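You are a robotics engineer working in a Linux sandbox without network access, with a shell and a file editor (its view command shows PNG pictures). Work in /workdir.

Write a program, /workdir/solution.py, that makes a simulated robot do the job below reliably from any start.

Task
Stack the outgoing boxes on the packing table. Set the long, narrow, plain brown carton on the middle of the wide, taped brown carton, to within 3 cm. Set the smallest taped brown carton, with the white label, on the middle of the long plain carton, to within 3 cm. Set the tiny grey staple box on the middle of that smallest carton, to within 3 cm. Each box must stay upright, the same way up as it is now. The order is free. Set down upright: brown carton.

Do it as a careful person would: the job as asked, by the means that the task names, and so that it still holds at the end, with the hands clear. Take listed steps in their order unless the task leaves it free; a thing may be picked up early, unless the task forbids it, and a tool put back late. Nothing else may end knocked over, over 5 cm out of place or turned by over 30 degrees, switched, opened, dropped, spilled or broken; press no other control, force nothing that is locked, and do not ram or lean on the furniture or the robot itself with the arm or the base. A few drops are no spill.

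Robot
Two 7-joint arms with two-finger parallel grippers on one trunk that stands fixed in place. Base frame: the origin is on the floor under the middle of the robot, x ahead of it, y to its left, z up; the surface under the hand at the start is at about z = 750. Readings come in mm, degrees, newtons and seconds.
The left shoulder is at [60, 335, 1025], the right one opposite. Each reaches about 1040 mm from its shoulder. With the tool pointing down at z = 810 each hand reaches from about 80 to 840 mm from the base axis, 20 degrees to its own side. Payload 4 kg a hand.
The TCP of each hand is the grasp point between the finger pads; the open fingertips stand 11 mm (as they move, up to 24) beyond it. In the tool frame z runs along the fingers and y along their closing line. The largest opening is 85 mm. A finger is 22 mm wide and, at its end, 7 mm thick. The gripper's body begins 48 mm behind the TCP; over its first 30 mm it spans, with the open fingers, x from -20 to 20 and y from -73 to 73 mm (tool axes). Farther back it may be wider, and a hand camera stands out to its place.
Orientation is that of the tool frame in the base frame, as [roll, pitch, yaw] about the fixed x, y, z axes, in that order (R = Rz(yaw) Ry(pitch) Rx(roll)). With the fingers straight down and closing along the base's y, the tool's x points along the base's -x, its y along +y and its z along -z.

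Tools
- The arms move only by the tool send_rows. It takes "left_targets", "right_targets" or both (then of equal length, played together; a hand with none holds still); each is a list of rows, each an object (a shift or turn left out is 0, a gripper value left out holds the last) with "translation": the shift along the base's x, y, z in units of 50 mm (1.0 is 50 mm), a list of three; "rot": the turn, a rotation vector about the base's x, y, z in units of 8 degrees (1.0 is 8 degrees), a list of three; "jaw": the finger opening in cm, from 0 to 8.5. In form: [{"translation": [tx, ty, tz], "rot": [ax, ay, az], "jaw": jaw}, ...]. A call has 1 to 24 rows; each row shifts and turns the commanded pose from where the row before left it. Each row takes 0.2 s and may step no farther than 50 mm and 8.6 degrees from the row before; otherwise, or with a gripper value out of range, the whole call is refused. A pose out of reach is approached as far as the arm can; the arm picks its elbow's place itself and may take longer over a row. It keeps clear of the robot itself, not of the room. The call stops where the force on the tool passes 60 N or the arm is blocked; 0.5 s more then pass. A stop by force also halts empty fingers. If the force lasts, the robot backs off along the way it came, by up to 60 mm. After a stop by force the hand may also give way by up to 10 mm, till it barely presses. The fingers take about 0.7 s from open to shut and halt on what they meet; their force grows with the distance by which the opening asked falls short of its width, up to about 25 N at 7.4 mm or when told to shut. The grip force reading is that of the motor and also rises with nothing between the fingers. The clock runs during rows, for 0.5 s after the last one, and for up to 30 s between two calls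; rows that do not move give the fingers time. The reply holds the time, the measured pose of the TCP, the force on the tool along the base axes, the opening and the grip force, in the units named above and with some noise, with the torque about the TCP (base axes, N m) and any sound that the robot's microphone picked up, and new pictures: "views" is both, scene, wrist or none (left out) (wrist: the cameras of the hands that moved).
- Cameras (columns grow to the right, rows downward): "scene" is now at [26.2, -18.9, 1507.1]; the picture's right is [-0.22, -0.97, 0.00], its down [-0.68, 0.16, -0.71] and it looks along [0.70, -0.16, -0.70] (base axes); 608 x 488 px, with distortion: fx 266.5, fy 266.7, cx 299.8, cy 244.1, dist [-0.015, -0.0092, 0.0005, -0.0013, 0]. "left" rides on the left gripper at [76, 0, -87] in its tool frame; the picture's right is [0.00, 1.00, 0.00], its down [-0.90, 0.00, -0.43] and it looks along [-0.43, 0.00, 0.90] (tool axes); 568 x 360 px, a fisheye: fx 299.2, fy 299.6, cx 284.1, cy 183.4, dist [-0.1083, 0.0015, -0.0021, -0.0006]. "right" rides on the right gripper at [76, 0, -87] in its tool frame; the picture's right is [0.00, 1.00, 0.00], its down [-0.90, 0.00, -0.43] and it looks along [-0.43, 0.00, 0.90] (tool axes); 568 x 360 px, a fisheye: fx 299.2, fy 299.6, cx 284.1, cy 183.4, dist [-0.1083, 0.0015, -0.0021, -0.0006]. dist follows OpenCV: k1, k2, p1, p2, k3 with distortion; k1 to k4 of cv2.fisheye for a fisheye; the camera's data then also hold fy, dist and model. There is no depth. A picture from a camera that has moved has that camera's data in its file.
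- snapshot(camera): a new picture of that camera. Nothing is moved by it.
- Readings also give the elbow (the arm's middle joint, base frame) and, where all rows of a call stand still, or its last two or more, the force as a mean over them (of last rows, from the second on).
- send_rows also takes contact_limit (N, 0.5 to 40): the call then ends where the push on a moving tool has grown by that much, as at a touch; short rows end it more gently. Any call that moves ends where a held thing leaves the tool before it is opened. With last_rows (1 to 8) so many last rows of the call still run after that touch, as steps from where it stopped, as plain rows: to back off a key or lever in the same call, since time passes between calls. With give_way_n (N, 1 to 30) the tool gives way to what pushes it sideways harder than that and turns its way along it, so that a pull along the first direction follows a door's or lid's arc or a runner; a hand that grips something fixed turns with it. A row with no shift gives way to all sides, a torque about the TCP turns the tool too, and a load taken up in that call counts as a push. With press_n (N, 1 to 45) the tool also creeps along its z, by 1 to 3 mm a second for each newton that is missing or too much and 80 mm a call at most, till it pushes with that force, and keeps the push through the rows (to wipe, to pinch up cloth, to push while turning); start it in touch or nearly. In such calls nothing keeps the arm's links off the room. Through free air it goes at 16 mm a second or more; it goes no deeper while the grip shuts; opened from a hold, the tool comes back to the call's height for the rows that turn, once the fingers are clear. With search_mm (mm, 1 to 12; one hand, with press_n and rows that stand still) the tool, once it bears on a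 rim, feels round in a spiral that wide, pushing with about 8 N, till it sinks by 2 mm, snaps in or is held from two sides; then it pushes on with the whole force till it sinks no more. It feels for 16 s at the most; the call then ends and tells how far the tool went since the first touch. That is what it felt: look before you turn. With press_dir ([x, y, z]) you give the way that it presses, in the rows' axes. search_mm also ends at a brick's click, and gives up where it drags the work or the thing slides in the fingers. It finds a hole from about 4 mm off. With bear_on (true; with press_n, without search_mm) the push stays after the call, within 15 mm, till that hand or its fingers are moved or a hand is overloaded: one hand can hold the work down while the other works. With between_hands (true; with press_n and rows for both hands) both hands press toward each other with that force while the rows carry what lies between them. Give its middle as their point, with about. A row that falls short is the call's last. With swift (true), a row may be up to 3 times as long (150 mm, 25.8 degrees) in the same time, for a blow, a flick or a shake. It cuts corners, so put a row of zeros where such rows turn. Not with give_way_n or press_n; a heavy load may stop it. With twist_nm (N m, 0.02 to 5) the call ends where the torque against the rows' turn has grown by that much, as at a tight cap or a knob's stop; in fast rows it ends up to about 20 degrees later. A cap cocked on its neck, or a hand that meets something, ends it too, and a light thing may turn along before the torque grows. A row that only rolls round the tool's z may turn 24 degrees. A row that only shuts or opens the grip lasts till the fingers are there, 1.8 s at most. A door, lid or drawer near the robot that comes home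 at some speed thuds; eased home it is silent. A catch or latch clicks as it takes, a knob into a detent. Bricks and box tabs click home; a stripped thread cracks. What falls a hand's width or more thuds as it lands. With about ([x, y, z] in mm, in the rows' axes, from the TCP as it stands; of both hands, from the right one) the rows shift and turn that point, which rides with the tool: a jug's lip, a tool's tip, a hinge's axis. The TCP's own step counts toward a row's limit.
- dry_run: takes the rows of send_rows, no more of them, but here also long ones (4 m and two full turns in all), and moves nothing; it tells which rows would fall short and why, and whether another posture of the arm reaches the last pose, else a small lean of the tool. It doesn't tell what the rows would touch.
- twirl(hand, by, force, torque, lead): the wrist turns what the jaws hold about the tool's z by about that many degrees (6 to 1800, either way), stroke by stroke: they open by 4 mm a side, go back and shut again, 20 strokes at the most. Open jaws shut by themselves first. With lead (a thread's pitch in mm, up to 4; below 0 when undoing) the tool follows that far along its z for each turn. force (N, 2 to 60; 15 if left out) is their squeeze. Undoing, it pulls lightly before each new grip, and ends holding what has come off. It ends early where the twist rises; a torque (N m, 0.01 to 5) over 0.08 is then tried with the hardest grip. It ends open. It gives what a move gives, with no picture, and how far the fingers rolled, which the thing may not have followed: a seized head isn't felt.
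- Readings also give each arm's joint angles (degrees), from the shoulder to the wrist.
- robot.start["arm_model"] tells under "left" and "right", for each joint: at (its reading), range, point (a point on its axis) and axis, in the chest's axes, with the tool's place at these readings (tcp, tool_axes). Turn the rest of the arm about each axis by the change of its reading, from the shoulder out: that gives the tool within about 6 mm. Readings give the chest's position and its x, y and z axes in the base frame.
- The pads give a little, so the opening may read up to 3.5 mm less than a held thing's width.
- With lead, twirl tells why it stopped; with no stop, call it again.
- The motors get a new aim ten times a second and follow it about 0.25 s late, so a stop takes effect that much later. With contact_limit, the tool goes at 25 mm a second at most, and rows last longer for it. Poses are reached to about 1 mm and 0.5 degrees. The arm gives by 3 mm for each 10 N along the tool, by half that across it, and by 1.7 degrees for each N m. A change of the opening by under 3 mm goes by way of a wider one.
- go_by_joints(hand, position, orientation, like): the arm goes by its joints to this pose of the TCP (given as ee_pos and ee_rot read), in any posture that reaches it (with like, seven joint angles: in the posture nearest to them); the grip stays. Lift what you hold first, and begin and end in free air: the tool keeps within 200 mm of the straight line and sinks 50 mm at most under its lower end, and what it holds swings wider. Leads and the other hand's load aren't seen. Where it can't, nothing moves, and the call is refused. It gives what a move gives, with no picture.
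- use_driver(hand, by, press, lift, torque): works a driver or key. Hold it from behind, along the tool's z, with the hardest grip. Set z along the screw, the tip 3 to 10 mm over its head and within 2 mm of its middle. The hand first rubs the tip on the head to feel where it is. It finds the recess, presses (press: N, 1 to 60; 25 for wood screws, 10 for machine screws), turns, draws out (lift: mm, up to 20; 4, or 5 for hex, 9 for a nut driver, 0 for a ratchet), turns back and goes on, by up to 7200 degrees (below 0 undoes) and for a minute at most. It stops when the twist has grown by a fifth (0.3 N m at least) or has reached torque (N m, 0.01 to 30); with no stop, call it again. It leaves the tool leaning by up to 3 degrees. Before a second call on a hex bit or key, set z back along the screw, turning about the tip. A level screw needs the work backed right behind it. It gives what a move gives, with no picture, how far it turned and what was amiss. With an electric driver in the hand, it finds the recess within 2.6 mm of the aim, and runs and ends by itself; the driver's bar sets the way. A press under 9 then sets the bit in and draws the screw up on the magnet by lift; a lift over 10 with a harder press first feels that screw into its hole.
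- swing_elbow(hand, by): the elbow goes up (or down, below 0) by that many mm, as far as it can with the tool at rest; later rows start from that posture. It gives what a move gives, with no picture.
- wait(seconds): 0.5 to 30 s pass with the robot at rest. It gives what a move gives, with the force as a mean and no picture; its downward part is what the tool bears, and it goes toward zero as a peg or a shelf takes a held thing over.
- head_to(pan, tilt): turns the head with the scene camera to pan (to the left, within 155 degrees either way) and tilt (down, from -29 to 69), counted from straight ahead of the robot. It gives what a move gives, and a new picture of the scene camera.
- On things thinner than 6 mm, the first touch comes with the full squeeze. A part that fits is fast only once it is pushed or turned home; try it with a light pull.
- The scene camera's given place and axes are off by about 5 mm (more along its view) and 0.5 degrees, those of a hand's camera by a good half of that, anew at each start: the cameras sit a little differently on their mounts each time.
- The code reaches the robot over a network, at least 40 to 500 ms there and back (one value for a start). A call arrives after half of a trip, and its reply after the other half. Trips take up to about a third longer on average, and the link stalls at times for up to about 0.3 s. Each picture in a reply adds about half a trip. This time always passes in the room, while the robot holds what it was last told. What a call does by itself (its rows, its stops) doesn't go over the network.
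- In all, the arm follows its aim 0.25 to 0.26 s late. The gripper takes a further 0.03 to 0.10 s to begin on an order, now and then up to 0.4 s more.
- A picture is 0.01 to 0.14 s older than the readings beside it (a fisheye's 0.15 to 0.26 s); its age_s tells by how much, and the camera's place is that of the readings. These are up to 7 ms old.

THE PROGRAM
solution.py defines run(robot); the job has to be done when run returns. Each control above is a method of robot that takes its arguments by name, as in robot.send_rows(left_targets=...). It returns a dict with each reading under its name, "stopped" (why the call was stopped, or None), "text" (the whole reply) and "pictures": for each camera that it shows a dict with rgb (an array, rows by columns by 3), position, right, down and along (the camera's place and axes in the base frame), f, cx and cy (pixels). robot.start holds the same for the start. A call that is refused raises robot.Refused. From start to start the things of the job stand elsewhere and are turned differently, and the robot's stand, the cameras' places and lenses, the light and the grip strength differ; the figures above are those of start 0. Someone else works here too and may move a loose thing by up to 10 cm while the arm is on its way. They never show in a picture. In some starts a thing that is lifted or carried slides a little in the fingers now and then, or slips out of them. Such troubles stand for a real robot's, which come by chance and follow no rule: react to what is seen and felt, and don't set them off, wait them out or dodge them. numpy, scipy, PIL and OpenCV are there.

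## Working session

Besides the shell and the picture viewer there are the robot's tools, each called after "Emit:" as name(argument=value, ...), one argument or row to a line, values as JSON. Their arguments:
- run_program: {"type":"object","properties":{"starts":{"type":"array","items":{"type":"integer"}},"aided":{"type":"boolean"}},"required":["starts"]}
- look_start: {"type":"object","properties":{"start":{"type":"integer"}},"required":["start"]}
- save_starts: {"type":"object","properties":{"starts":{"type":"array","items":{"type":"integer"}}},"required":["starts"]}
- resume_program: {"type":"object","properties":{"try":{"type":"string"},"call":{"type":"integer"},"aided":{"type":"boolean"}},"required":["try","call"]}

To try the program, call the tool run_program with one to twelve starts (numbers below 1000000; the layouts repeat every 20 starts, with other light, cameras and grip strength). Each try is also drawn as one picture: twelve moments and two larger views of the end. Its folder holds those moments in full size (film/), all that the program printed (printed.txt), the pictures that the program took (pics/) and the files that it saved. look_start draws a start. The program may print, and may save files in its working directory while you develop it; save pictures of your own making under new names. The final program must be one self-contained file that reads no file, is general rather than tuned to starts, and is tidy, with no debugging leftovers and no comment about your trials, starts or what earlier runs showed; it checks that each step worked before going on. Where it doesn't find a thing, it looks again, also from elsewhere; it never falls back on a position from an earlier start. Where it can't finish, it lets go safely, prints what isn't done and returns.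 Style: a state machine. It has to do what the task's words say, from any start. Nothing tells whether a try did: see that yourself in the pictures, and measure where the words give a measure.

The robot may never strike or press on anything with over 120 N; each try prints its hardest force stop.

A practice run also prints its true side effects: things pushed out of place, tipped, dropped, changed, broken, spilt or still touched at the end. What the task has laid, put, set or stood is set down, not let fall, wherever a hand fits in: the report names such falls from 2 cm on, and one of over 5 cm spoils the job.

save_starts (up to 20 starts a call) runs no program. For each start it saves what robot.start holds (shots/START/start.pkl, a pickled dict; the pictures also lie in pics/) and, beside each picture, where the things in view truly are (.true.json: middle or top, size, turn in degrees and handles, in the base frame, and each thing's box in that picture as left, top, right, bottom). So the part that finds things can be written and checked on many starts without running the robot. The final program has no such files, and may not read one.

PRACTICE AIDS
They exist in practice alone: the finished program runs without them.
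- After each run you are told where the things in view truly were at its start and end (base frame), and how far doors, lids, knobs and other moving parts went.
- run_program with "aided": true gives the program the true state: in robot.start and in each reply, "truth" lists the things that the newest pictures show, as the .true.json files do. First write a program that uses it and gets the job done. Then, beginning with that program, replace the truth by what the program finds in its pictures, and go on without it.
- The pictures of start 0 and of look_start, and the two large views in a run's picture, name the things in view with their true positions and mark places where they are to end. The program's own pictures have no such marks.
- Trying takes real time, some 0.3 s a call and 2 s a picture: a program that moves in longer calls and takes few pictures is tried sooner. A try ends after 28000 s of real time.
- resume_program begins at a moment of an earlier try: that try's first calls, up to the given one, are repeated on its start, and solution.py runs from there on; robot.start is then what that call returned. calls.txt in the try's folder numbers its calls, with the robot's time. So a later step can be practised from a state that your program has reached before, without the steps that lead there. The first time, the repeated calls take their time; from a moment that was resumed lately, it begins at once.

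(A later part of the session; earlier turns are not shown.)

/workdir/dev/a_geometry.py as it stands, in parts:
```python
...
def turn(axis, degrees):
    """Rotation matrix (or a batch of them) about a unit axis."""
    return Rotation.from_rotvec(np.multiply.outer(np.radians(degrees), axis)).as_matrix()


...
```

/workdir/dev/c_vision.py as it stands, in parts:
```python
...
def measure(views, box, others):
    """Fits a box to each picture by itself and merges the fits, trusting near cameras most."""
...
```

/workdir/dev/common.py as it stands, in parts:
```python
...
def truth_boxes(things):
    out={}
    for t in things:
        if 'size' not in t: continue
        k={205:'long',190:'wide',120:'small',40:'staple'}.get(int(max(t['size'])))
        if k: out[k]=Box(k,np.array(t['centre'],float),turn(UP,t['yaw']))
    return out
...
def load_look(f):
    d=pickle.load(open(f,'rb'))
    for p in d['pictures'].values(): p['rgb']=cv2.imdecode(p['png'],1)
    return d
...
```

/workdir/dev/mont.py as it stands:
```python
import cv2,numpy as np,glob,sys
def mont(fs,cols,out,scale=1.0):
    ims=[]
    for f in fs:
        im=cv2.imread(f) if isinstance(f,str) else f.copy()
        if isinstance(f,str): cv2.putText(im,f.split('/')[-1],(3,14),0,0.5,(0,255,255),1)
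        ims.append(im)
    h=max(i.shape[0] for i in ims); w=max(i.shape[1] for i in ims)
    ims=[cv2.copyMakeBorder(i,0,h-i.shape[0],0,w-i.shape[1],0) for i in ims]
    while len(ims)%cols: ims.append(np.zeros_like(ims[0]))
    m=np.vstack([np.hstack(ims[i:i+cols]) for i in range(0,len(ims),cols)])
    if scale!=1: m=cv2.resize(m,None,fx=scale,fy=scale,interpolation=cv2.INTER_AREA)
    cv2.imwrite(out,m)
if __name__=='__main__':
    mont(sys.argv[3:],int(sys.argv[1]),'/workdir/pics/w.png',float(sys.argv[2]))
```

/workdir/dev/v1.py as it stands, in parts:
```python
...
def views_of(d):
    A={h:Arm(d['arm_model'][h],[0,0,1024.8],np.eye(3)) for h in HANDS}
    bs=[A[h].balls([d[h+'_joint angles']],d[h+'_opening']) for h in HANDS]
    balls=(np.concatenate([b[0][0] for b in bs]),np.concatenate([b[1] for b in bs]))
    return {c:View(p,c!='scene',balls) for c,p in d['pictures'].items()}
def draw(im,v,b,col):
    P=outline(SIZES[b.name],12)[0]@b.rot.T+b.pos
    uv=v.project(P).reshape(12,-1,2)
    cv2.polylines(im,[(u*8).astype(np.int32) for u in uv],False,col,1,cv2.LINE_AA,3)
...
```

```bash
cd /workdir; cat dev/d_plan.py dev/e_hand.py
```

```text
# ---------------------------------------------------------------- planning

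CARRY_GAP = 30.0


@dataclass
class Grasp:
    """A way to hold a box: the tool's pose in the box's own frame (or a batch of these)."""
    offset: np.ndarray
    axes: np.ndarray
    opening: float
    width: float
    standoff: float

    def tool_pose(self, pos, rot, back=0.0):
        facing = rot @ self.axes
        return pos + apply(rot, self.offset) - back * facing[..., 2], facing

    def box_pose(self, pos, rot):
        facing = rot @ np.swapaxes(self.axes, -1, -2)
        return pos - apply(facing, self.offset), facing

    def pick(self, index):
        width = np.broadcast_to(self.width, len(self.offset))
        return replace(self, offset=self.offset[index], axes=self.axes[index], width=width[index])


def wall_grasps(box):
    """The long carton is wider than the jaws: pinch its top wall at the open end."""
    offsets, axes, costs = [], [], []
    for slant in range(-40, 41, 10):
        for closing in (UP, -UP):
            facing = tool_axes(closing, turn(UP, slant)[:, 0])
            offsets.append([16 - box.half[0], 0, box.half[2] - WALL / 2])
            axes.append(facing)
            costs.append(abs(slant) / 30 + facing[0, 0] * 2)
    return Grasp(np.array(offsets), np.array(axes), 42.0, WALL, 95.0), np.array(costs)


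def top_grasps(box):
    """Grips from above across a box, the tool leaning about its closing line where reach needs it."""
    tiny = box.name == "staple"
    opening = 62.0 if tiny else 85.0
    offsets, axes, widths, costs = [], [], [], []
    for heading in (0, 90, 180, 270) if tiny else (90, 270):
        width = 2 * box.half[heading // 90 % 2]
        for skew in (0, -12, 12, -24, 24) if tiny else (0,):
            closing = turn(UP, heading + skew)[:, 0]
            for lean in range(-60, 61, 10) if tiny else range(-40, 41, 10):
                pointing = turn(closing, lean) @ -UP
                offset = UP * (box.half[2] - 18)
                if tiny:
                    lowest = tip_reach(width) * -pointing[2] + 11 * abs(np.sin(np.radians(lean)))
                    offset = UP * (4 + lowest - box.half[2]) - 14 * pointing * [1, 1, 0]
                offsets.append(offset)
                axes.append(tool_axes(closing, pointing))
                widths.append(width)
                costs.append((lean / 30) ** 2 + abs(skew) / 6 + 0.3 * (heading % 180 == 0))
    grasps = Grasp(np.array(offsets), np.array(axes), opening, np.array(widths), 65.0 if tiny else 70.0)
    return grasps, np.array(costs)


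class Planner:
    """Chooses grasps and paths for one arm by simulating it among the boxes and the other arm."""

    def __init__(self, arm, boxes, other_arm):
        self.arm, self.boxes, self.other_arm = arm, boxes, other_arm

    def strain(self, joints, opening, ignore=()):
        """0 for a comfortable posture, growing near limits and obstacles, infinite beyond them."""
        centres, radii = self.arm.balls(joints, opening)
        margin = np.where(np.arange(len(radii)) < FINGER_BALLS, 3.0, 0.0)
        gap = 3 * (centres[:, FINGER_BALLS:, 2] - radii[FINGER_BALLS:] - TABLE).min(1) - 10
        for box in self.boxes.values():
            if box.name not in ignore:
                gap = np.minimum(gap, (box.distance(centres) - radii + margin).min(1))
        others, sizes = (part[..., FINGER_BALLS::2, :] for part in (self.other_arm[0], self.other_arm[1][:, None]))
        apart = np.linalg.norm(centres[:, FINGER_BALLS::2, None] - others, axis=-1)
        gap = np.minimum(gap, (apart - sizes[:, 0] - radii[FINGER_BALLS::2, None]).min((1, 2)) - 25)
        slack = self.arm.slack(joints)
        strain = (np.maximum(0, 16 - slack) / 6) ** 2 + (np.maximum(0, 35 - gap) / 12) ** 2
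        return np.where((slack < 2) | (gap < 5), np.inf, strain)

    def follow(self, joints, pos, rot, opening, ignore=()):
        """Simulates straight moves of the tool; gives the end postures and the worst strain."""
        start, facing, _, _ = self.arm.forward(joints)
        swing = turn_between(facing, rot)
        length = max(np.linalg.norm(pos - start, axis=1).max() / 35, np.linalg.norm(swing, axis=1).max() / 0.2)
        worst = np.zeros(len(start))
        for share in np.linspace(0, 1, int(length) + 2)[1:]:
            between = Rotation.from_rotvec(swing * share).as_matrix() @ facing
            joints, miss = self.arm.solve(joints, start + (pos - start) * share, between, 3)
            worst = np.maximum(worst, np.where(miss > 3, np.inf, self.strain(joints, opening, ignore)))
        return joints, worst

    def safe_height(self):
        """A height of the TCP at which the hand clears every box, even if it sinks on its way."""
        return max(box.top for box in self.boxes.values()) + 110

    def hover_pose(self, box, grasp):
        pos, rot = grasp.tool_pose(box.pos, box.rot, grasp.standoff)
        rise = np.maximum(self.safe_height() - pos[..., 2], 0)[..., None]
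        return pos + rise * (UP - 0.5 * rot[..., 2] * -rot[..., 2:, 2] * [1, 1, 0]), rot

    def carry_foot(self, box, goal, riders):
        """The height at which the box's underside clears everything beside its way."""
        way = box.pos + np.linspace(0, 1, 30)[:, None] * (goal - box.pos)
        sweep = np.linalg.norm(box.half[:2]) + 15
        tops = [goal[2] - box.half[2]]
        for other in self.boxes.values():
            if other.name not in (box.name, *riders):
                if other.distance(way * [1, 1, 0] + UP * other.pos[2]).min() < sweep:
                    tops.append(other.top)
        return max(tops) + CARRY_GAP

    def carries(self, joints, box, grasp, goal, riders):
        """For each posture holding the box: the cost and the yaw of its best way to the goal."""
        swings = np.arange(-165, 181, 15)
        count, ignore = len(joints), (box.name, *riders)
        height = self.carry_foot(box, goal, riders) + box.half[2]
        raised = np.r_[box.pos[:2], max(height, box.pos[2])]
        joints, cost = self.follow(joints, *grasp.tool_pose(raised, box.rot), grasp.opening, ignore)
        index = np.repeat(np.arange(count), len(swings))
        yaws = box.yaw + np.tile(swings, count)
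        joints, cost, grasp = joints[index], cost[index], grasp.pick(index)
        for pos, back in ((np.r_[goal[:2], height], 0), (goal, 0), (goal, grasp.standoff)):
            joints, strain = self.follow(joints, *grasp.tool_pose(pos, turn(UP, yaws), back), grasp.opening, ignore)
            cost = np.maximum(cost, strain)
        cost = (cost + np.abs(yaws - box.yaw) / 120).reshape(count, -1)
        return cost.min(1), box.yaw + swings[cost.argmin(1)]

    def best_grasp(self, box, goal, riders):
        """The cheapest grasp that also reaches the goal: (cost, grasp, posture for hovering)."""
        grasps, costs = wall_grasps(box) if box.name == "long" else top_grasps(box)
        ignore = (box.name, *riders)
        index = np.repeat(np.arange(len(costs)), 3)
        pos, rot = grasps.pick(index).tool_pose(box.pos, box.rot)
        near = np.linalg.norm(pos - 310 * rot[..., 2] - self.arm.shoulder, axis=1) < 733
        if not near.any():
            return np.inf, None, None
        index, swivel = index[near], np.tile([-25, 0, 25], len(costs))[near]
        joints, miss = self.arm.postures(pos[near], rot[near], swivel)
        strain = np.where(miss > 2, np.inf, self.strain(joints, grasps.opening, ignore))
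        ranked = [i for i in np.argsort(strain + costs[index]) if np.isfinite(strain[i])]
        best = np.inf, None, None
        for first in range(0, min(len(ranked), 120), 24):
            chosen = ranked[first:first + 24]
            batch = grasps.pick(index[chosen])
            backed, entry = self.follow(joints[chosen], *batch.tool_pose(box.pos, box.rot, batch.standoff),
                                        batch.opening, ignore)
            hover, descent = self.follow(backed, *self.hover_pose(box, batch), batch.opening)
            total = (costs[index[chosen]] + np.maximum(np.maximum(strain[chosen], entry), descent)
                     + self.carries(joints[chosen], box, batch, goal, riders)[0])
            if total.min() < best[0]:
                best = total.min(), batch.pick(total.argmin()), hover[total.argmin()]
            if best[0] < (strain + costs[index])[chosen[-1]] + 1.5:
                break
        return best


# ---------------------------------------------------------------- moving

class Hand:
    """One arm of the real robot. All hands share one dict of the newest readings."""

    def __init__(self, robot, side, readings):
        self.robot, self.side, self.readings = robot, side, readings
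        self.arm = Arm(readings["arm_model"][side], readings["chest position"], readings["chest axes"])
        self.aim = self.pose

    @property
    def pose(self):
        rot = Rotation.from_euler("xyz", self.readings[f"{self.side}_ee_rot"], degrees=True)
        return np.array(self.readings[f"{self.side}_ee_pos"], float), rot.as_matrix()

    @property
    def joints(self):
        return np.array([self.readings[f"{self.side}_joint angles"]], float)

    @property
    def opening(self):
        return float(self.readings[f"{self.side}_opening"])

    def balls(self):
        centres, radii = self.arm.balls(self.joints, self.opening)
        return centres[0], radii

    def is_at(self, pos, rot, within=6.0):
        at, facing = self.pose
        return np.linalg.norm(at - pos) < within and np.linalg.norm(turn_between(facing, rot)) < within / 100

    def send(self, rows, **options):
        self.readings.update(self.robot.send_rows(**{f"{self.side}_targets": rows}, **options))
        return self.readings["stopped"]

    def glide(self, pos, rot=None, step=40.0, **options):
        """Moves the tool straight, easing in and out; tells whether it arrived without a stop."""
        start, facing = self.aim
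        rot = facing if rot is None else rot
        shift, swing = pos - start, np.degrees(turn_between(facing, rot))
        count = int(max(np.linalg.norm(shift) / step, np.linalg.norm(swing) / min(step / 4, 8))) + 1
        for parts in [count // 22 + 1]:
            shares = np.r_[0.3, np.ones(-(-count // parts)), 0.3]
            rows = [{"translation": (shift * share / 50).tolist(), "rot": (swing * share / 8).tolist()}
                    for share in shares / shares.sum() / parts]
            stopped = any(self.send(rows, **options) for _ in range(parts))
        arrived = not stopped and self.is_at(pos, rot)
        self.aim = (pos, rot) if arrived else self.pose
        return arrived

    def swing(self, pos, rot, joints):
        """Goes through free air to a pose, in the posture nearest to the given one."""
        angles = Rotation.from_matrix(rot).as_euler("xyz", degrees=True)
        try:
            self.readings.update(self.robot.go_by_joints(
                hand=self.side, position=pos.tolist(), orientation=angles.tolist(), like=joints.tolist()))
        except self.robot.Refused as error:
            print("REFUSED", error)
            return False
        arrived = self.is_at(pos, rot)
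        self.aim = (pos, rot) if arrived else self.pose
        return arrived

    def jaws(self, opening):
        self.send([{"jaw": opening / 10}])
```

```bash
cd /workdir; cat dev/f_aided.py dev/common.py dev/v3.py dev/v5.py dev/v1.py
```

```text
import pickle
LOG=open('log.txt','w')
def truth_boxes(things):
    out={}
    for t in things:
        if 'size' not in t: continue
        k={205:'long',190:'wide',120:'small',40:'staple'}.get(int(max(t['size'])))
        if k: out[k]=Box(k,np.array(t['centre'],float),turn(UP,t['yaw']))
    return out

def lookout(arm):
    s = np.sign(arm.shoulder[1])
    heading = np.array([0.75, -s * 0.66, 0])
    pointing = unit(heading * 1.1 - UP)
    rot = tool_axes(unit(np.cross(pointing, heading)), pointing)
    pos = np.array([440, s * 390.0, 1190])
    return pos, rot, arm.postures(pos[None], rot[None], s * 20)[0][0]

class Job:
    def __init__(self, robot):
        self.robot = robot
        self.r = dict(robot.start)
        self.hands = {s: Hand(robot, s, self.r) for s in HANDS}
        self.boxes = {}
        self.log = []
        self.n = 0
    def note(self, tag, h=None):
        l = self.r
        s = ''
        if h: s = ' '.join(str(l[h.side + k]) for k in ('_ee_pos', '_contact_force', '_opening', '_grasp_force'))
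        tr = ['%s%s y%.0f t%s' % (t['name'][:4] + str(int(t['size'][0])), t['centre'], t['yaw'], t['tilt']) for t in l.get('truth', []) if 'size' in t and t['size'][0] != 135]
        tr2 = [t for t in tr if t not in getattr(self, 'seen', [])]
        self.seen = getattr(self, 'seen', []) + tr2
        print('%5.1f' % l['time_s'], tag, s, (l['stopped'] or '')[:150], sorted(set(tr2)), file=LOG, flush=True)
    def look(self, tag, cams=('scene', 'left', 'right')):
        pics = {}; truth = []
        for c in cams:
            rep = self.robot.snapshot(camera=c)
            pics.update(rep['pictures']); truth += rep['truth']
        self.boxes.update(truth_boxes(truth))
        self.r['truth'] = truth
        d = {k: v for k, v in self.r.items() if k not in ('pictures', 'text')}
        for p in pics.values():
            p['png'] = cv2.imencode('.png', p['rgb'])[1]; del p['rgb']
        d['pictures'] = pics; d['tag'] = tag
        pickle.dump(d, open('look_%02d.pkl' % self.n, 'wb')); self.n += 1
        self.note('look ' + tag)
    def planner(self, h):
        o = self.hands['left' if h.side == 'right' else 'right']
        return Planner(h.arm, self.boxes, o.balls())
    def home(self, h):
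        p, R = h.pose
        z = max([b.top for b in self.boxes.values()] + [900]) + 110
        if p[2] < z: h.glide(p + (z - p[2]) * (UP - 0.5 * R[:, 2] * -R[2, 2] * [1, 1, 0]))
        ok = h.swing(*lookout(h.arm)); self.note('home %s' % ok, h)
    def move(self, name, base, riders):
        B = self.boxes
        goal = lambda: np.r_[B[base].pos[:2], B[base].top + B[name].half[2]]
        res = {s: self.planner(h).best_grasp(B[name], goal(), riders) for s, h in self.hands.items()}
        s = min(res, key=lambda s: res[s][0]); h = self.hands[s]; cost, g, q = res[s]
        print('plan', name, s, cost, file=LOG)
        ok = h.swing(*self.planner(h).hover_pose(B[name], g), q); self.note('hover %s' % ok, h)
        h.jaws(g.opening)
        was = B[name].pos
        self.look('hover ' + name)
        if np.linalg.norm(was - B[name].pos) > 10: print('MOVED', name); return h
        ok = h.glide(*g.tool_pose(B[name].pos, B[name].rot, g.standoff)); self.note('near %s' % ok, h)
        self.look('near ' + name)
        if np.linalg.norm(was - B[name].pos) > 10: print('MOVED', name); return h
        ok = h.glide(*g.tool_pose(B[name].pos, B[name].rot), step=12, contact_limit=5); self.note('in %s' % ok, h)
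        if not ok:
            print('TOUCH', name)
            h.glide(*g.tool_pose(B[name].pos, B[name].rot, g.standoff)); return h
        h.jaws(0); self.note('shut', h)
        gb = replace(g, offset=g.offset[None], axes=g.axes[None])
        P = self.planner(h)
        c, yaw = P.carries(h.joints, B[name], gb, goal(), riders); yaw = yaw[0]
        height = P.carry_foot(B[name], goal(), riders) + B[name].half[2]
        def lost():
            if h.opening < g.width - 5 or h.opening < 1:
                print('LOST', name); self.look('lost ' + name); h.jaws(g.opening); return True
        ok = h.glide(*g.tool_pose(np.r_[B[name].pos[:2], height], B[name].rot), step=25); self.note('lift %s' % ok, h)
        if lost(): return h
        self.look('lifted ' + name)
        ok = h.glide(*g.tool_pose(np.r_[goal()[:2], height], turn(UP, yaw)), step=25); self.note('over %s' % ok, h)
        if lost(): return h
        was = B[base].pos
        self.look('over ' + name)
        if np.linalg.norm(was - B[base].pos) > 5:
            ok = h.glide(*g.tool_pose(np.r_[goal()[:2], height], turn(UP, yaw)), step=25); self.note('over %s' % ok, h)
        ok = h.glide(*g.tool_pose(goal() - 8 * UP, turn(UP, yaw)), step=4, contact_limit=2.5); self.note('down %s' % ok, h)
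        h.jaws(g.opening)
        p, R = h.pose
        h.glide(p - g.standoff * R[:, 2], step=20); self.note('out', h)
        return h
    def on(self, a, b):
        a, b = self.boxes[a], self.boxes[b]
        return abs(a.foot - b.top) < 8 and np.linalg.norm(a.pos[:2] - b.pos[:2]) < 20
    def run(self):
        self.r.update(self.robot.head_to(pan=0, tilt=50))
        for h in self.hands.values(): self.home(h)
        for i in range(6):
            self.look('survey')
            for name, base, riders in (('staple', 'small', ()), ('long', 'wide', ()), ('small', 'long', ('staple',))):
                if not self.on(name, base): break
            else:
                print('DONE'); return
            if any(t.get('tilt', 0) > 20 for t in self.r['truth']): print('TILTED'); return
            self.home(self.move(name, base, riders))

def run(robot):
    Job(robot).run()
import pickle,time,json,sys,os,glob
for f in ('a_geometry','b_arm','c_vision','d_plan'):
    if os.path.exists(f'/workdir/dev/{f}.py'): exec(compile(open(f'/workdir/dev/{f}.py').read(),f'/workdir/dev/{f}.py','exec'))
np.set_printoptions(precision=1,suppress=True,linewidth=200)
def truth_boxes(things):
    out={}
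    for t in things:
        if 'size' not in t: continue
        k={205:'long',190:'wide',120:'small',40:'staple'}.get(int(max(t['size'])))
        if k: out[k]=Box(k,np.array(t['centre'],float),turn(UP,t['yaw']))
    return out
def start_truth(s):
    return truth_boxes(sum([json.load(open(f'/workdir/shots/{s}/pics/000_{c}.true.json'))['things'] for c in ('scene','left','right')],[]))
def load_look(f):
    d=pickle.load(open(f,'rb'))
    for p in d['pictures'].values(): p['rgb']=cv2.imdecode(p['png'],1)
    return d
sys.path.insert(0,'/workdir/dev')
from mont import mont
exec(open('dev/v1.py').read().split("if __name__")[0])
def err(b,t): return np.linalg.norm((b.pos-t.pos)),abs((b.yaw-t.yaw+90)%180-90)
items=[(f'shot{s}',pickle.load(open(f'shots/{s}/start.pkl','rb')),start_truth(s)) for s in range(0,20,2)]
for f in sorted(glob.glob('runs/00[45]*/look_00.pkl')):
    d=load_look(f); items.append((f[5:16],d,truth_boxes(d['truth'])))
for nm,d,T in items:
    t=time.time(); V=list(views_of(d).values()); B={}; line=nm
    for name in SIZES:
        s=search(V,name,list(B.values()))
        if s is None: line+=f' | {name} none'; continue
        B[name]=s.box
        line+=' | %s e%.0f a%.0f q%.2f v%.1f'%(name[:2],*err(s.box,T[name]),s.quality,s.in_sight)
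    print(line,'t%.1f'%(time.time()-t),flush=True)
exec(open('dev/v1.py').read().split("if __name__")[0])
import collections
rng=np.random.default_rng(0); S=collections.defaultdict(list)
fs=sorted(glob.glob('runs/00[45]*/look_*.pkl'))[int(sys.argv[1])::2]
for f in fs:
    d=load_look(f)
    if d['tag'].split()[0] in ('lost','lifted'): continue
    T=truth_boxes(d['truth']); V=list(views_of(d).values())
    tag=d['tag'].split()
    names=list(T) if tag[0]=='survey' else [tag[1]] if tag[0]!='over' else [{'staple':'small','long':'wide','small':'long'}[tag[1]]]
    if d['tag']=='near small': names.append('staple')
    for n in names:
        if n not in T: continue
        t=T[n]; O=[b for b in T.values() if b is not t]
        g=Box(n,t.pos+np.r_[rng.normal(0,4,2),0],turn(UP,rng.normal(0,2))@t.rot)
        s=measure(V,g,O)
        a=rng.uniform(0,6.28); r=rng.uniform(35,90)
        w=measure(V,Box(n,t.pos+np.r_[r*np.cos(a),r*np.sin(a),0],t.rot),O)
        if np.linalg.norm(w.box.pos-t.pos)<12: w.quality=np.nan
        key=(tag[0],n,'up' if t.foot>760 else 'under' if any(o.foot>t.top-5 and np.linalg.norm(o.pos[:2]-t.pos[:2])<30 for o in O) else '')
        S[key].append((np.linalg.norm(s.box.pos-t.pos),abs(s.box.yaw-t.yaw+90)%180-90,s.quality,s.in_sight,w.quality,s.error,f))
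pickle.dump(dict(S),open(f'/tmp/v5_{sys.argv[1]}.pkl','wb'))
exec(open('dev/common.py').read())
def views_of(d):
    A={h:Arm(d['arm_model'][h],[0,0,1024.8],np.eye(3)) for h in HANDS}
    bs=[A[h].balls([d[h+'_joint angles']],d[h+'_opening']) for h in HANDS]
    balls=(np.concatenate([b[0][0] for b in bs]),np.concatenate([b[1] for b in bs]))
    return {c:View(p,c!='scene',balls) for c,p in d['pictures'].items()}
def draw(im,v,b,col):
    P=outline(SIZES[b.name],12)[0]@b.rot.T+b.pos
    uv=v.project(P).reshape(12,-1,2)
    cv2.polylines(im,[(u*8).astype(np.int32) for u in uv],False,col,1,cv2.LINE_AA,3)
if __name__=='__main__':
    ims=[]
    for run,k,c in (('005_start5',0,'right'),('005_start8',12,'right'),('005_start7',4,'left'),('005_start3',7,'scene')):
        d=load_look(f'runs/{run}/look_{k:02d}.pkl'); t=time.time(); V=views_of(d); print(time.time()-t); v=V[c]
        im=d['pictures'][c]['rgb'][...,::-1].copy()
        im[v.clear_range<5000]=im[v.clear_range<5000]//2+np.uint8([0,0,100])
        for b in truth_boxes(d['truth']).values(): draw(im,v,b,(0,255,0))
        ims+=[im[-360:,:568] if c!='scene' else im[40:400,:568]]+[cv2.cvtColor((v.layers[...,i]*255).astype(np.uint8),cv2.COLOR_GRAY2BGR)[(40 if c=='scene' else 0):,:568][:360] for i in (2,3)]
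    mont(ims,3,'pics/w.png',0.9)
```

```bash
cd /workdir; cat dev/v5s.py dev/mont.py; timeout 560 python3 dev/v3.py
```

```text
import pickle,numpy as np,collections
np.set_printoptions(precision=2,suppress=True,linewidth=200)
S=collections.defaultdict(list)
for i in (0,1):
    for k,v in pickle.load(open(f'/tmp/v5_{i}.pkl','rb')).items(): S[k]+=v
for k in sorted(S):
    A=np.array([r[:6] for r in S[k]])
    print('%-24s n%3d err'%(' '.join(k),len(A)),np.percentile(A[:,0],[50,90,100]).round(1),'yaw',np.abs(A[:,1]).max().round(1),'q',np.percentile(A[:,2],[0,10,50]),'seen',A[:,3].min().round(1),'false q',np.nanpercentile(A[:,4],[50,90,100]),S[k][A[:,2].argmin()][6][5:])
import cv2,numpy as np,glob,sys
def mont(fs,cols,out,scale=1.0):
    ims=[]
    for f in fs:
        im=cv2.imread(f) if isinstance(f,str) else f.copy()
        if isinstance(f,str): cv2.putText(im,f.split('/')[-1],(3,14),0,0.5,(0,255,255),1)
        ims.append(im)
    h=max(i.shape[0] for i in ims); w=max(i.shape[1] for i in ims)
    ims=[cv2.copyMakeBorder(i,0,h-i.shape[0],0,w-i.shape[1],0) for i in ims]
    while len(ims)%cols: ims.append(np.zeros_like(ims[0]))
    m=np.vstack([np.hstack(ims[i:i+cols]) for i in range(0,len(ims),cols)])
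    if scale!=1: m=cv2.resize(m,None,fx=scale,fy=scale,interpolation=cv2.INTER_AREA)
    cv2.imwrite(out,m)
if __name__=='__main__':
    mont(sys.argv[3:],int(sys.argv[1]),'/workdir/pics/w.png',float(sys.argv[2]))
shot0 | wi e3 a0 q0.72 v2.7 | lo e4 a0 q0.65 v2.8 | sm e0 a0 q0.62 v3.0 | st e5 a0 q0.70 v2.0 t5.2
shot2 | wi e3 a0 q0.71 v2.9 | lo e4 a0 q0.72 v3.0 | sm e2 a0 q0.56 v2.7 | st e1 a2 q0.68 v3.0 t4.9
shot4 | wi e6 a0 q0.70 v2.9 | lo e1 a0 q0.72 v2.9 | sm e8 a1 q0.56 v3.0 | st e5 a1 q0.68 v2.6 t5.4
shot6 | wi e3 a0 q0.69 v2.7 | lo e5 a0 q0.73 v2.6 | sm e6 a1 q0.60 v2.7 | st e4 a1 q0.72 v2.5 t6.8
shot8 | wi e5 a0 q0.69 v2.9 | lo e2 a0 q0.74 v3.0 | sm e3 a0 q0.65 v3.0 | st e1 a1 q0.64 v2.8 t6.1
shot10 | wi e7 a0 q0.72 v2.9 | lo e2 a0 q0.68 v3.0 | sm e5 a1 q0.60 v2.7 | st e3 a4 q0.60 v1.1 t5.7
shot12 | wi e5 a0 q0.72 v2.9 | lo e5 a0 q0.64 v2.8 | sm e4 a0 q0.60 v3.0 | st e4 a2 q0.68 v1.5 t5.4
shot14 | wi e2 a0 q0.70 v2.6 | lo e3 a0 q0.72 v2.4 | sm e5 a1 q0.53 v3.0 | st e1 a1 q0.63 v1.8 t6.1
shot16 | wi e8 a0 q0.60 v2.6 | lo e6 a1 q0.60 v3.0 | sm e7 a0 q0.52 v2.9 | st e7 a1 q0.71 v2.8 t6.6
shot18 | wi e3 a0 q0.69 v3.0 | lo e1 a1 q0.72 v3.0 | sm e8 a0 q0.60 v3.0 | st e5 a1 q0.70 v2.0 t7.4
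004_start0/ | wi e6 a0 q0.73 v3.0 | lo e4 a0 q0.73 v2.9 | sm e5 a0 q0.65 v3.0 | st e8 a1 q0.70 v3.0 t7.0
004_start14 | wi e7 a0 q0.66 v3.0 | lo e5 a0 q0.69 v2.9 | sm e8 a1 q0.57 v3.0 | st e5 a2 q0.66 v2.2 t7.1
004_start9/ | wi e4 a1 q0.75 v3.0 | lo e3 a0 q0.72 v2.9 | sm e7 a1 q0.62 v3.0 | st e4 a0 q0.69 v2.0 t6.5
005_start1/ | wi e3 a1 q0.64 v3.0 | lo e6 a0 q0.67 v2.9 | sm e3 a0 q0.62 v2.9 | st e7 a1 q0.69 v3.0 t6.6
005_start10 | wi e4 a0 q0.69 v3.0 | lo e6 a0 q0.68 v2.8 | sm e2 a0 q0.63 v2.7 | st e5 a1 q0.67 v2.4 t7.1
005_start11 | wi e2 a0 q0.68 v3.0 | lo e1 a0 q0.72 v3.0 | sm e3 a1 q0.57 v2.8 | st e1 a1 q0.69 v3.0 t7.1
005_start12 | wi e8 a0 q0.63 v3.0 | lo e5 a0 q0.70 v2.7 | sm e4 a0 q0.66 v2.9 | st e7 a1 q0.68 v3.0 t6.0
005_start14 | wi e7 a1 q0.66 v3.0 | lo e5 a0 q0.69 v2.9 | sm e7 a1 q0.56 v3.0 | st e6 a1 q0.66 v2.2 t9.2
005_start2/ | wi e2 a0 q0.70 v3.0 | lo e3 a0 q0.64 v2.9 | sm e4 a0 q0.57 v2.6 | st e4 a2 q0.69 v3.0 t5.9
005_start3/ | wi e2 a1 q0.58 v3.0 | lo e3 a0 q0.70 v2.9 | sm e1 a0 q0.62 v3.0 | st e4 a0 q0.63 v3.0 t5.5
005_start4/ | wi e5 a0 q0.71 v3.0 | lo e5 a0 q0.67 v3.0 | sm e3 a0 q0.66 v3.0 | st e5 a4 q0.68 v3.0 t6.0
005_start5/ | wi e3 a0 q0.61 v3.0 | lo e5 a0 q0.71 v2.9 | sm e5 a0 q0.60 v2.9 | st e7 a0 q0.50 v3.0 t5.7
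005_start6/ | wi e6 a0 q0.66 v3.0 | lo e9 a0 q0.72 v2.8 | sm e4 a0 q0.63 v3.0 | st e5 a0 q0.68 v3.0 t7.0
005_start7/ | wi e6 a0 q0.73 v3.0 | lo e5 a0 q0.71 v3.0 | sm e5 a0 q0.64 v2.8 | st e6 a0 q0.69 v3.0 t8.9
005_start8/ | wi e2 a0 q0.68 v3.0 | lo e2 a0 q0.70 v3.0 | sm e2 a1 q0.62 v2.9 | st e1 a1 q0.57 v2.6 t9.3
```

```bash
cd /workdir; cat > dev/v6.py <<'EOF'
exec(open('dev/v1.py').read().split("if __name__")[0])
rng=np.random.default_rng(0)
ims=[]
for f in sorted(glob.glob('runs/00[45]*/look_*.pkl')):
    d=pickle.load(open(f,'rb'))
    if d['tag']!=sys.argv[1]: continue
    d=load_look(f); n=sys.argv[1].split()[1]
    T=truth_boxes(d['truth']); V=views_of(d); t=T[n]; O=[b for b in T.values() if b is not t]
    g=Box(n,t.pos+np.r_[rng.normal(0,4,2),0],turn(UP,rng.normal(0,2))@t.rot)
    line=f[5:]
    c=min(HANDS,key=lambda c:np.linalg.norm(V[c].position-t.pos))
    for k,v in V.items():
        s=measure([v],g,O)
        line+=' | %s%s %s y%.1f q%.2f v%.1f'%(k[0],'*' if k==c else '',(s.box.pos-t.pos)[:2]@t.rot[:2,:2],(s.box.yaw-t.yaw+90)%180-90,s.quality,s.in_sight)
        if k==c:
            im=d['pictures'][c]['rgb'][...,::-1].copy()
            im[v.clear_range<5000]=im[v.clear_range<5000]//2+np.uint8([0,0,100])
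            draw(im,v,t,(0,255,0)); draw(im,v,s.box,(255,0,255)); cv2.putText(im,f[5:],(3,14),0,0.5,(0,255,255),1); ims.append(im)
    s=measure(list(V.values()),g,O)
    print(line,'=>',(s.box.pos-t.pos)[:2]@t.rot[:2,:2])
mont(ims[:12],3,'pics/w.png',1.0)
EOF
python3 dev/v6.py "near small"
```

```text
004_start0/look_12.pkl | s [-4.5 -4.5] y-1.8 q0.53 v0.8 | l [ 9.2 10.5] y0.3 q0.63 v0.9 | r* [-3.2 -2. ] y0.3 q0.66 v1.0 => [-1.8 -0.7]
004_start9/look_12.pkl | s [-6.7 -3.4] y1.7 q0.49 v0.8 | l [ 9.6 10.4] y-0.3 q0.71 v0.7 | r* [-3.6  0.5] y0.2 q0.74 v1.0 => [-2.8  1.1]
005_start1/look_12.pkl | s [-8.8  2.7] y1.6 q0.42 v0.8 | l [-2.5  2.7] y0.7 q0.71 v0.4 | r* [-3.7  4.6] y0.7 q0.70 v1.0 => [-3.7  4.5]
005_start10/look_12.pkl | s [-0.   1.1] y-7.1 q0.48 v0.8 | l [ 2.5 -5.1] y0.1 q0.00 v0.0 | r* [-1.4  2.4] y0.1 q0.67 v1.0 => [-1.4  2.4]
005_start11/look_17.pkl | s [ 14.6 -10.6] y0.6 q0.55 v0.8 | l [2.2 3.2] y1.6 q0.67 v0.5 | r* [-8.4  1.9] y0.1 q0.60 v1.0 => [-7.5  1.8]
005_start12/look_15.pkl | s [-2.8  4.6] y0.4 q0.50 v0.7 | l [-1.5  3.3] y0.4 q0.69 v0.5 | r* [-4.   1.4] y0.4 q0.67 v1.0 => [-3.9  1.5]
005_start14/look_12.pkl | s [-1.7  1.6] y-1.3 q0.51 v0.8 | l [18.4  7.9] y2.9 q0.53 v1.0 | r* [-15.9   2.2] y-0.3 q0.53 v1.0 => [-11.4   2.9]
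005_start14/look_16.pkl | s [-2.3  1.8] y-1.4 q0.49 v0.9 | l [19.  14.3] y10.0 q0.45 v0.8 | r* [-2.8  2.4] y0.2 q0.68 v0.9 => [-2.3  2.6]
005_start14/look_20.pkl | s [-2.7  1.4] y-1.5 q0.51 v0.9 | l [17.8  4.3] y1.6 q0.47 v0.9 | r* [-2.2  0.1] y-0.4 q0.63 v0.9 => [-1.3  0.3]
005_start14/look_24.pkl | s [-0.8 -1.1] y-7.8 q0.46 v0.9 | l [13.3  9.6] y0.4 q0.54 v0.6 | r* [-3.   0.5] y0.4 q0.43 v1.0 => [-1.4  1.4]
005_start2/look_12.pkl | s [-11.7 -10.3] y0.7 q0.51 v0.8 | l [-0.5  1. ] y-0.3 q0.72 v0.4 | r* [-3.5 -1.4] y-0.3 q0.68 v1.0 => [-3.4 -1.4]
005_start3/look_17.pkl | s [4.1 2.2] y-1.4 q0.51 v0.7 | l [5.2 8.4] y0.7 q0.59 v1.0 | r* [ 8.4 -0.3] y-0.3 q0.68 v1.0 => [8.2 0.4]
005_start3/look_21.pkl | s [3.  1.2] y-1.5 q0.50 v0.7 | l [6.7 8.6] y0.5 q0.60 v1.0 | r* [7.3 0.5] y-0.5 q0.69 v1.0 => [7.2 1.1]
005_start4/look_12.pkl | s [ 6.2 -0.3] y-0.1 q0.58 v0.7 | l [11.3  4.8] y-0.0 q0.68 v1.0 | r* [-0.1  2.3] y-0.1 q0.59 v1.0 => [2.1 2.7]
005_start5/look_12.pkl | s [ 6.9 -2.1] y-0.5 q0.48 v0.8 | l [ 1.9 10.4] y-1.5 q0.67 v0.6 | r* [-2.   0.3] y-0.5 q0.60 v1.0 => [-1.6  1.2]
005_start6/look_25.pkl | s [3.  6.3] y-0.2 q0.53 v0.9 | l [5.5 6.2] y0.8 q0.67 v1.0 | r* [-0.3 -0.6] y-0.2 q0.80 v1.0 => [ 0.1 -0.1]
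005_start7/look_16.pkl | s [ 5.9 12.2] y0.6 q0.54 v0.8 | l [7.2 7.2] y-1.3 q0.73 v0.7 | r* [-0.9  2.8] y-0.4 q0.70 v1.0 => [-0.1  3.3]
005_start8/look_12.pkl | s [ 8.8 -3.5] y-0.7 q0.53 v0.8 | l [1.3 2.7] y-0.7 q0.68 v1.0 | r* [-1.8  1.5] y0.2 q0.75 v1.0 => [-1.4  1.6]
```

View /workdir/pics/w.png

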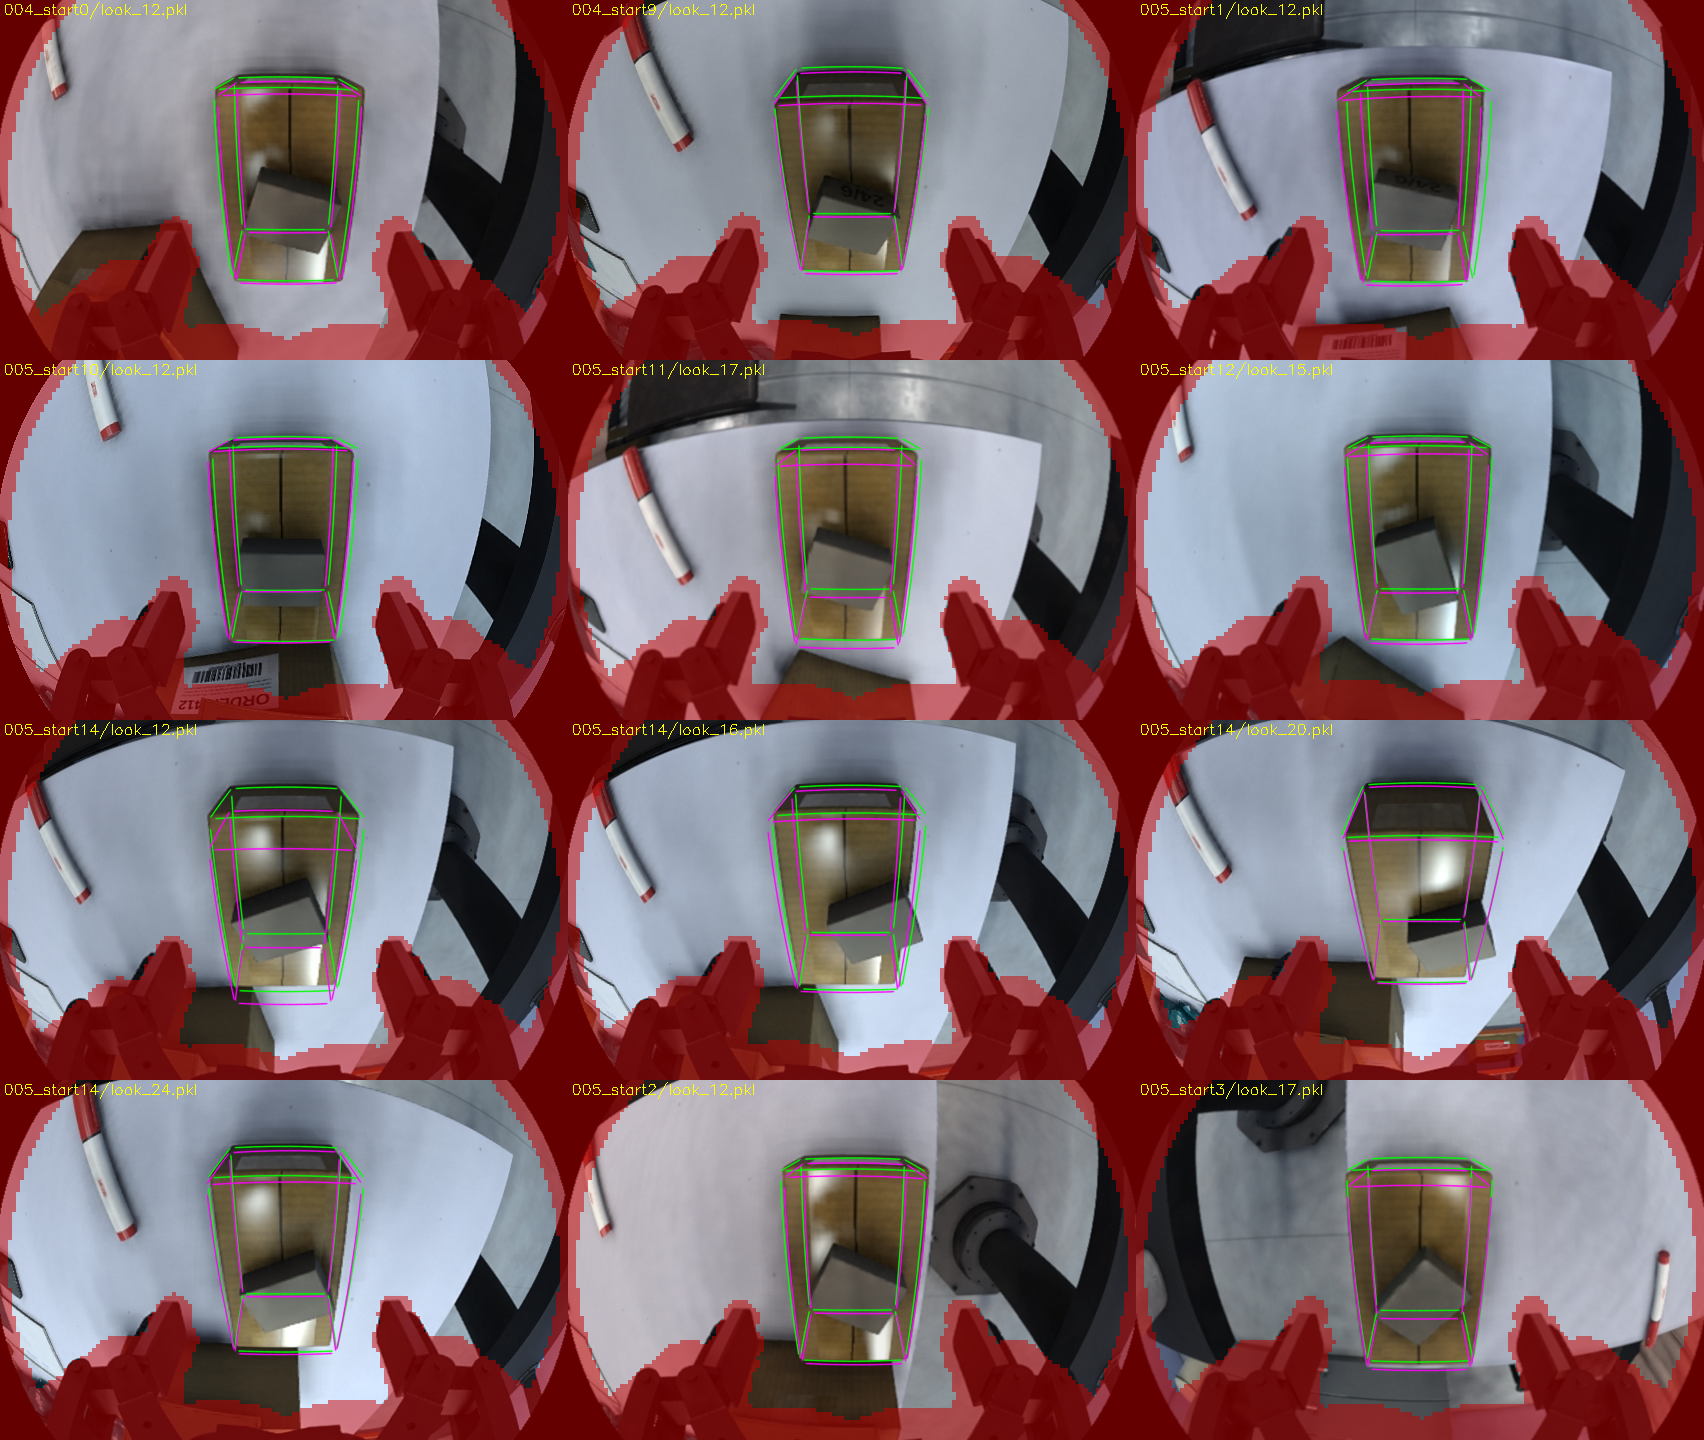

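```bash
cd /workdir; python3 dev/v6.py "near staple"; cp pics/w.png pics/w2.png;  python3 dev/v6.py "near long"
```

```text
004_start0/look_02.pkl | s [ 7.5 -9.1] y1.3 q0.71 v1.0 | l [-10.5  -0. ] y-10.2 q0.68 v0.9 | r* [-0.7  3. ] y-0.1 q0.55 v1.0 => [-2.   1.5]
004_start14/look_02.pkl | s [-1.8 -2.3] y-5.0 q0.57 v0.4 | l [-2.7 11.2] y3.5 q0.67 v0.9 | r* [-2.6 -2.4] y-0.7 q0.59 v1.0 => [-2.6  0. ]
004_start14/look_05.pkl | s [ 0.1 -4.4] y-9.9 q0.60 v0.3 | l [-2.9 10.4] y4.3 q0.67 v1.0 | r* [-2.7 -2.8] y0.2 q0.58 v1.0 => [-2.7 -0. ]
004_start14/look_08.pkl | s [ 2.  -4.1] y-5.6 q0.61 v0.3 | l [-2.3  8.6] y3.1 q0.67 v1.0 | r* [-2.6 -2.1] y0.3 q0.58 v1.0 => [-2.5  0.2]
004_start14/look_11.pkl | s [-0.5 -4.5] y-14.0 q0.61 v0.4 | l [-2.   7.9] y0.5 q0.67 v1.0 | r* [-3.1 -2.8] y-0.9 q0.59 v1.0 => [-2.9 -0.5]
004_start14/look_14.pkl | s [-2.1 -2.1] y-9.1 q0.58 v0.3 | l [-2.5  9.8] y2.1 q0.67 v1.0 | r* [-2.7 -1.7] y1.0 q0.59 v1.0 => [-2.7  0.7]
004_start14/look_17.pkl | s [0.  0.9] y5.5 q0.60 v0.3 | l [-2.2  9.5] y2.5 q0.67 v0.9 | r* [-2.6 -2.5] y-0.0 q0.57 v1.0 => [-2.5 -0.1]
004_start14/look_20.pkl | s [-1.6 -1.8] y-16.5 q0.60 v0.3 | l [-3.1 10.6] y3.5 q0.67 v1.0 | r* [-2.8 -2.5] y-0.7 q0.58 v1.0 => [-2.8  0.4]
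004_start9/look_02.pkl | s [3.2 1.6] y-1.5 q0.00 v0.0 | l [7.6 0.6] y-1.7 q0.68 v0.8 | r* [-0.2  0.3] y0.1 q0.58 v1.0 => [1.3 0.4]
005_start1/look_02.pkl | s [-2.3  9.1] y0.4 q0.71 v1.0 | l [2.6 0.1] y-5.3 q0.70 v0.8 | r* [1.5 4.3] y-0.9 q0.61 v1.0 => [1.5 4. ]
005_start10/look_02.pkl | s [-6.8 -2.6] y-0.3 q0.55 v0.7 | l* [-1.7 -0. ] y-0.3 q0.66 v1.0 | r [-2.5 -6.2] y-0.3 q0.53 v0.9 => [-1.8 -0.5]
005_start11/look_02.pkl | s [ 2.1 10.4] y17.9 q0.64 v0.8 | l [-2.3  3.6] y-2.3 q0.75 v0.8 | r* [ 0.5 -2.1] y0.7 q0.63 v1.0 => [ 0.  -0.9]
005_start12/look_02.pkl | s [-4.8  4.1] y-1.2 q0.72 v0.8 | l* [9.  2.2] y0.2 q0.72 v1.0 | r [-6.3  3.3] y-1.2 q0.69 v1.0 => [6.8 2.4]
005_start14/look_02.pkl | s [0.8 1.1] y3.0 q0.64 v0.5 | l* [0.3 1.3] y-1.3 q0.72 v1.0 | r [-6.7 -4.7] y-2.7 q0.66 v0.9 => [-0.4  0.7]
005_start2/look_02.pkl | s [17.7 -3.2] y0.5 q0.76 v0.5 | l* [2.3 0.3] y-0.8 q0.68 v1.0 | r [-2.9 -3.6] y-2.5 q0.73 v0.8 => [ 1.8 -0.2]
005_start3/look_02.pkl | s [10.6 -5. ] y-7.5 q0.77 v0.5 | l [ 3.2 -0.1] y1.2 q0.64 v0.9 | r* [-1.7  0.9] y-0.4 q0.55 v1.0 => [-0.2  0.5]
005_start3/look_07.pkl | s [ 8.4 -5.7] y0.7 q0.57 v0.5 | l* [-0.1 -0.6] y-2.0 q0.54 v1.0 | r [1.2 4.7] y0.7 q0.68 v0.8 => [0.3 0.7]
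005_start4/look_02.pkl | s [-9.5 -6. ] y-1.7 q0.75 v0.6 | l [-1.8 -7.9] y12.8 q0.75 v0.8 | r* [ 1.3 -0.7] y-0.1 q0.64 v1.0 => [ 0.6 -1.8]
005_start5/look_02.pkl | s [-10.8  -3.2] y-7.6 q0.72 v0.8 | l* [-1.3 -4.8] y-0.5 q0.63 v1.0 | r [ 3.7 -1.5] y0.9 q0.64 v1.0 => [-0.8 -4.2]
005_start6/look_02.pkl | s [  9.1 -10.2] y-9.8 q0.76 v0.6 | l [ 4.3 -0.6] y4.4 q0.71 v0.9 | r* [-1.6  0.4] y0.1 q0.60 v1.0 => [-0.1 -0.1]
005_start6/look_07.pkl | s [ 8.5 -7. ] y9.2 q0.74 v0.8 | l [ 5.2 -2.5] y-2.3 q0.68 v1.0 | r* [-0.8  0.8] y0.5 q0.71 v1.0 => [0.1 0.2]
005_start7/look_02.pkl | s [ -3.9 -13.8] y-0.5 q0.77 v0.7 | l* [ 0.8 -0.2] y-0.5 q0.70 v1.0 | r [ 7.1 -6. ] y-0.5 q0.69 v1.0 => [ 1.6 -1.4]
005_start7/look_06.pkl | s [ -3.6 -13.4] y-4.2 q0.77 v0.7 | l* [ 0.8 -0.4] y-0.1 q0.68 v1.0 | r [ 8.2 -7.1] y1.3 q0.68 v1.0 => [ 1.9 -1.9]
005_start8/look_02.pkl | s [-16.9  -5.8] y-18.8 q0.54 v0.5 | l* [ 1.7 -1.2] y-0.0 q0.54 v1.0 | r [-3.9 -0.8] y-7.1 q0.60 v0.9 => [ 0.6 -1.2]
004_start0/look_07.pkl | s [-8.3 -5.7] y0.0 q0.76 v1.0 | l* [9.1 1. ] y1.2 q0.71 v0.9 | r [-3.2  1.8] y0.6 q0.75 v1.0 => [4.5 0.7]
004_start9/look_07.pkl | s [-6.6 -8.4] y0.1 q0.77 v1.0 | l* [6.5 6.1] y1.7 q0.76 v0.9 | r [ 2.1 -0.8] y0.1 q0.75 v0.9 => [5.  4.1]
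005_start1/look_07.pkl | s [-7.5  6.4] y-0.2 q0.79 v1.0 | l* [7.3 7.2] y4.1 q0.71 v0.9 | r [-16.2  -1.1] y-0.2 q0.67 v0.9 => [2.4 5.9]
005_start10/look_07.pkl | s [-6.2  7.3] y0.1 q0.76 v1.0 | l* [3.6 0.3] y-2.2 q0.73 v1.0 | r [-5.  -1.4] y0.1 q0.74 v1.0 => [1.5 0.5]
005_start11/look_07.pkl | s [ 9.7 -9.3] y0.0 q0.77 v1.0 | l* [ 8.4 -4.4] y-1.0 q0.73 v0.9 | r [-7.8  1.9] y0.0 q0.71 v1.0 => [ 4.9 -3.4]
005_start11/look_12.pkl | s [10.9 -9.1] y0.6 q0.72 v0.8 | l* [12.1 -1.1] y-2.2 q0.77 v0.8 | r [-4.7  2.1] y-0.6 q0.70 v0.8 => [ 7.1 -0.6]
005_start12/look_07.pkl | s [-5.5  6.6] y-0.3 q0.75 v1.0 | l* [11.4 -3.4] y0.0 q0.78 v1.0 | r [-7.9 -2.1] y0.3 q0.71 v0.7 => [ 8.6 -2.6]
005_start12/look_10.pkl | s [-4.8  5.5] y-0.6 q0.73 v1.0 | l* [10.3 -0.6] y1.8 q0.78 v0.9 | r [-6.1 -2. ] y0.1 q0.71 v0.7 => [ 7.9 -0.4]
005_start14/look_07.pkl | s [-1.7  7.4] y-0.2 q0.77 v1.0 | l* [ 3.2 -3.3] y-2.8 q0.64 v1.0 | r [-11.6   2.3] y-0.8 q0.69 v1.0 => [-0.2 -1.1]
005_start2/look_07.pkl | s [-7.  -7.4] y-0.2 q0.75 v1.0 | l* [ 8.6 -4.3] y-0.5 q0.61 v0.9 | r [-5.8  5.1] y-0.8 q0.65 v0.9 => [ 3.5 -2.8]
005_start3/look_12.pkl | s [-5.4  3.5] y0.3 q0.77 v1.0 | l* [14.6  1.6] y1.2 q0.73 v0.9 | r [-9.1 -4. ] y0.3 q0.71 v0.9 => [9.3 0.9]
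005_start4/look_07.pkl | s [6.6 7.2] y0.1 q0.78 v1.0 | l* [ 4.  -0.4] y-0.6 q0.62 v0.9 | r [-12.1   4.7] y-1.1 q0.65 v1.0 => [0.9 1.6]
005_start5/look_07.pkl | s [-0.8  3.7] y-0.3 q0.74 v1.0 | l* [1.1 8.7] y6.2 q0.38 v0.9 | r [-5.8 -2.6] y-0.3 q0.71 v1.0 => [-3.6  0.6]
005_start6/look_12.pkl | s [-2.5 17.3] y-0.7 q0.77 v1.0 | l* [ 6.1 -2.1] y-4.8 q0.63 v1.0 | r [-16.2   2.2] y-0.7 q0.70 v1.0 => [0.4 0.8]
005_start6/look_16.pkl | s [-4.9 16.3] y-0.1 q0.77 v1.0 | l* [4.1 9.1] y3.7 q0.73 v1.0 | r [-18.   -1.5] y-0.1 q0.74 v1.0 => [-0.1  7.8]
005_start6/look_20.pkl | s [-3.3 16.2] y-0.5 q0.77 v1.0 | l* [1.6 3.1] y0.9 q0.75 v1.0 | r [-17.1   1.2] y-0.5 q0.69 v1.0 => [-0.9  3.7]
005_start7/look_11.pkl | s [-0.3  4.7] y1.3 q0.78 v1.0 | l* [7.7 7.8] y4.7 q0.68 v0.9 | r [-19.1   2.2] y0.1 q0.71 v1.0 => [1.6 6.4]
005_start8/look_07.pkl | s [ 8.8 -3.6] y0.1 q0.79 v1.0 | l* [6.1 0.1] y-0.6 q0.77 v0.9 | r [-5.   0.2] y-0.5 q0.69 v1.0 => [ 4.5 -0.2]
```

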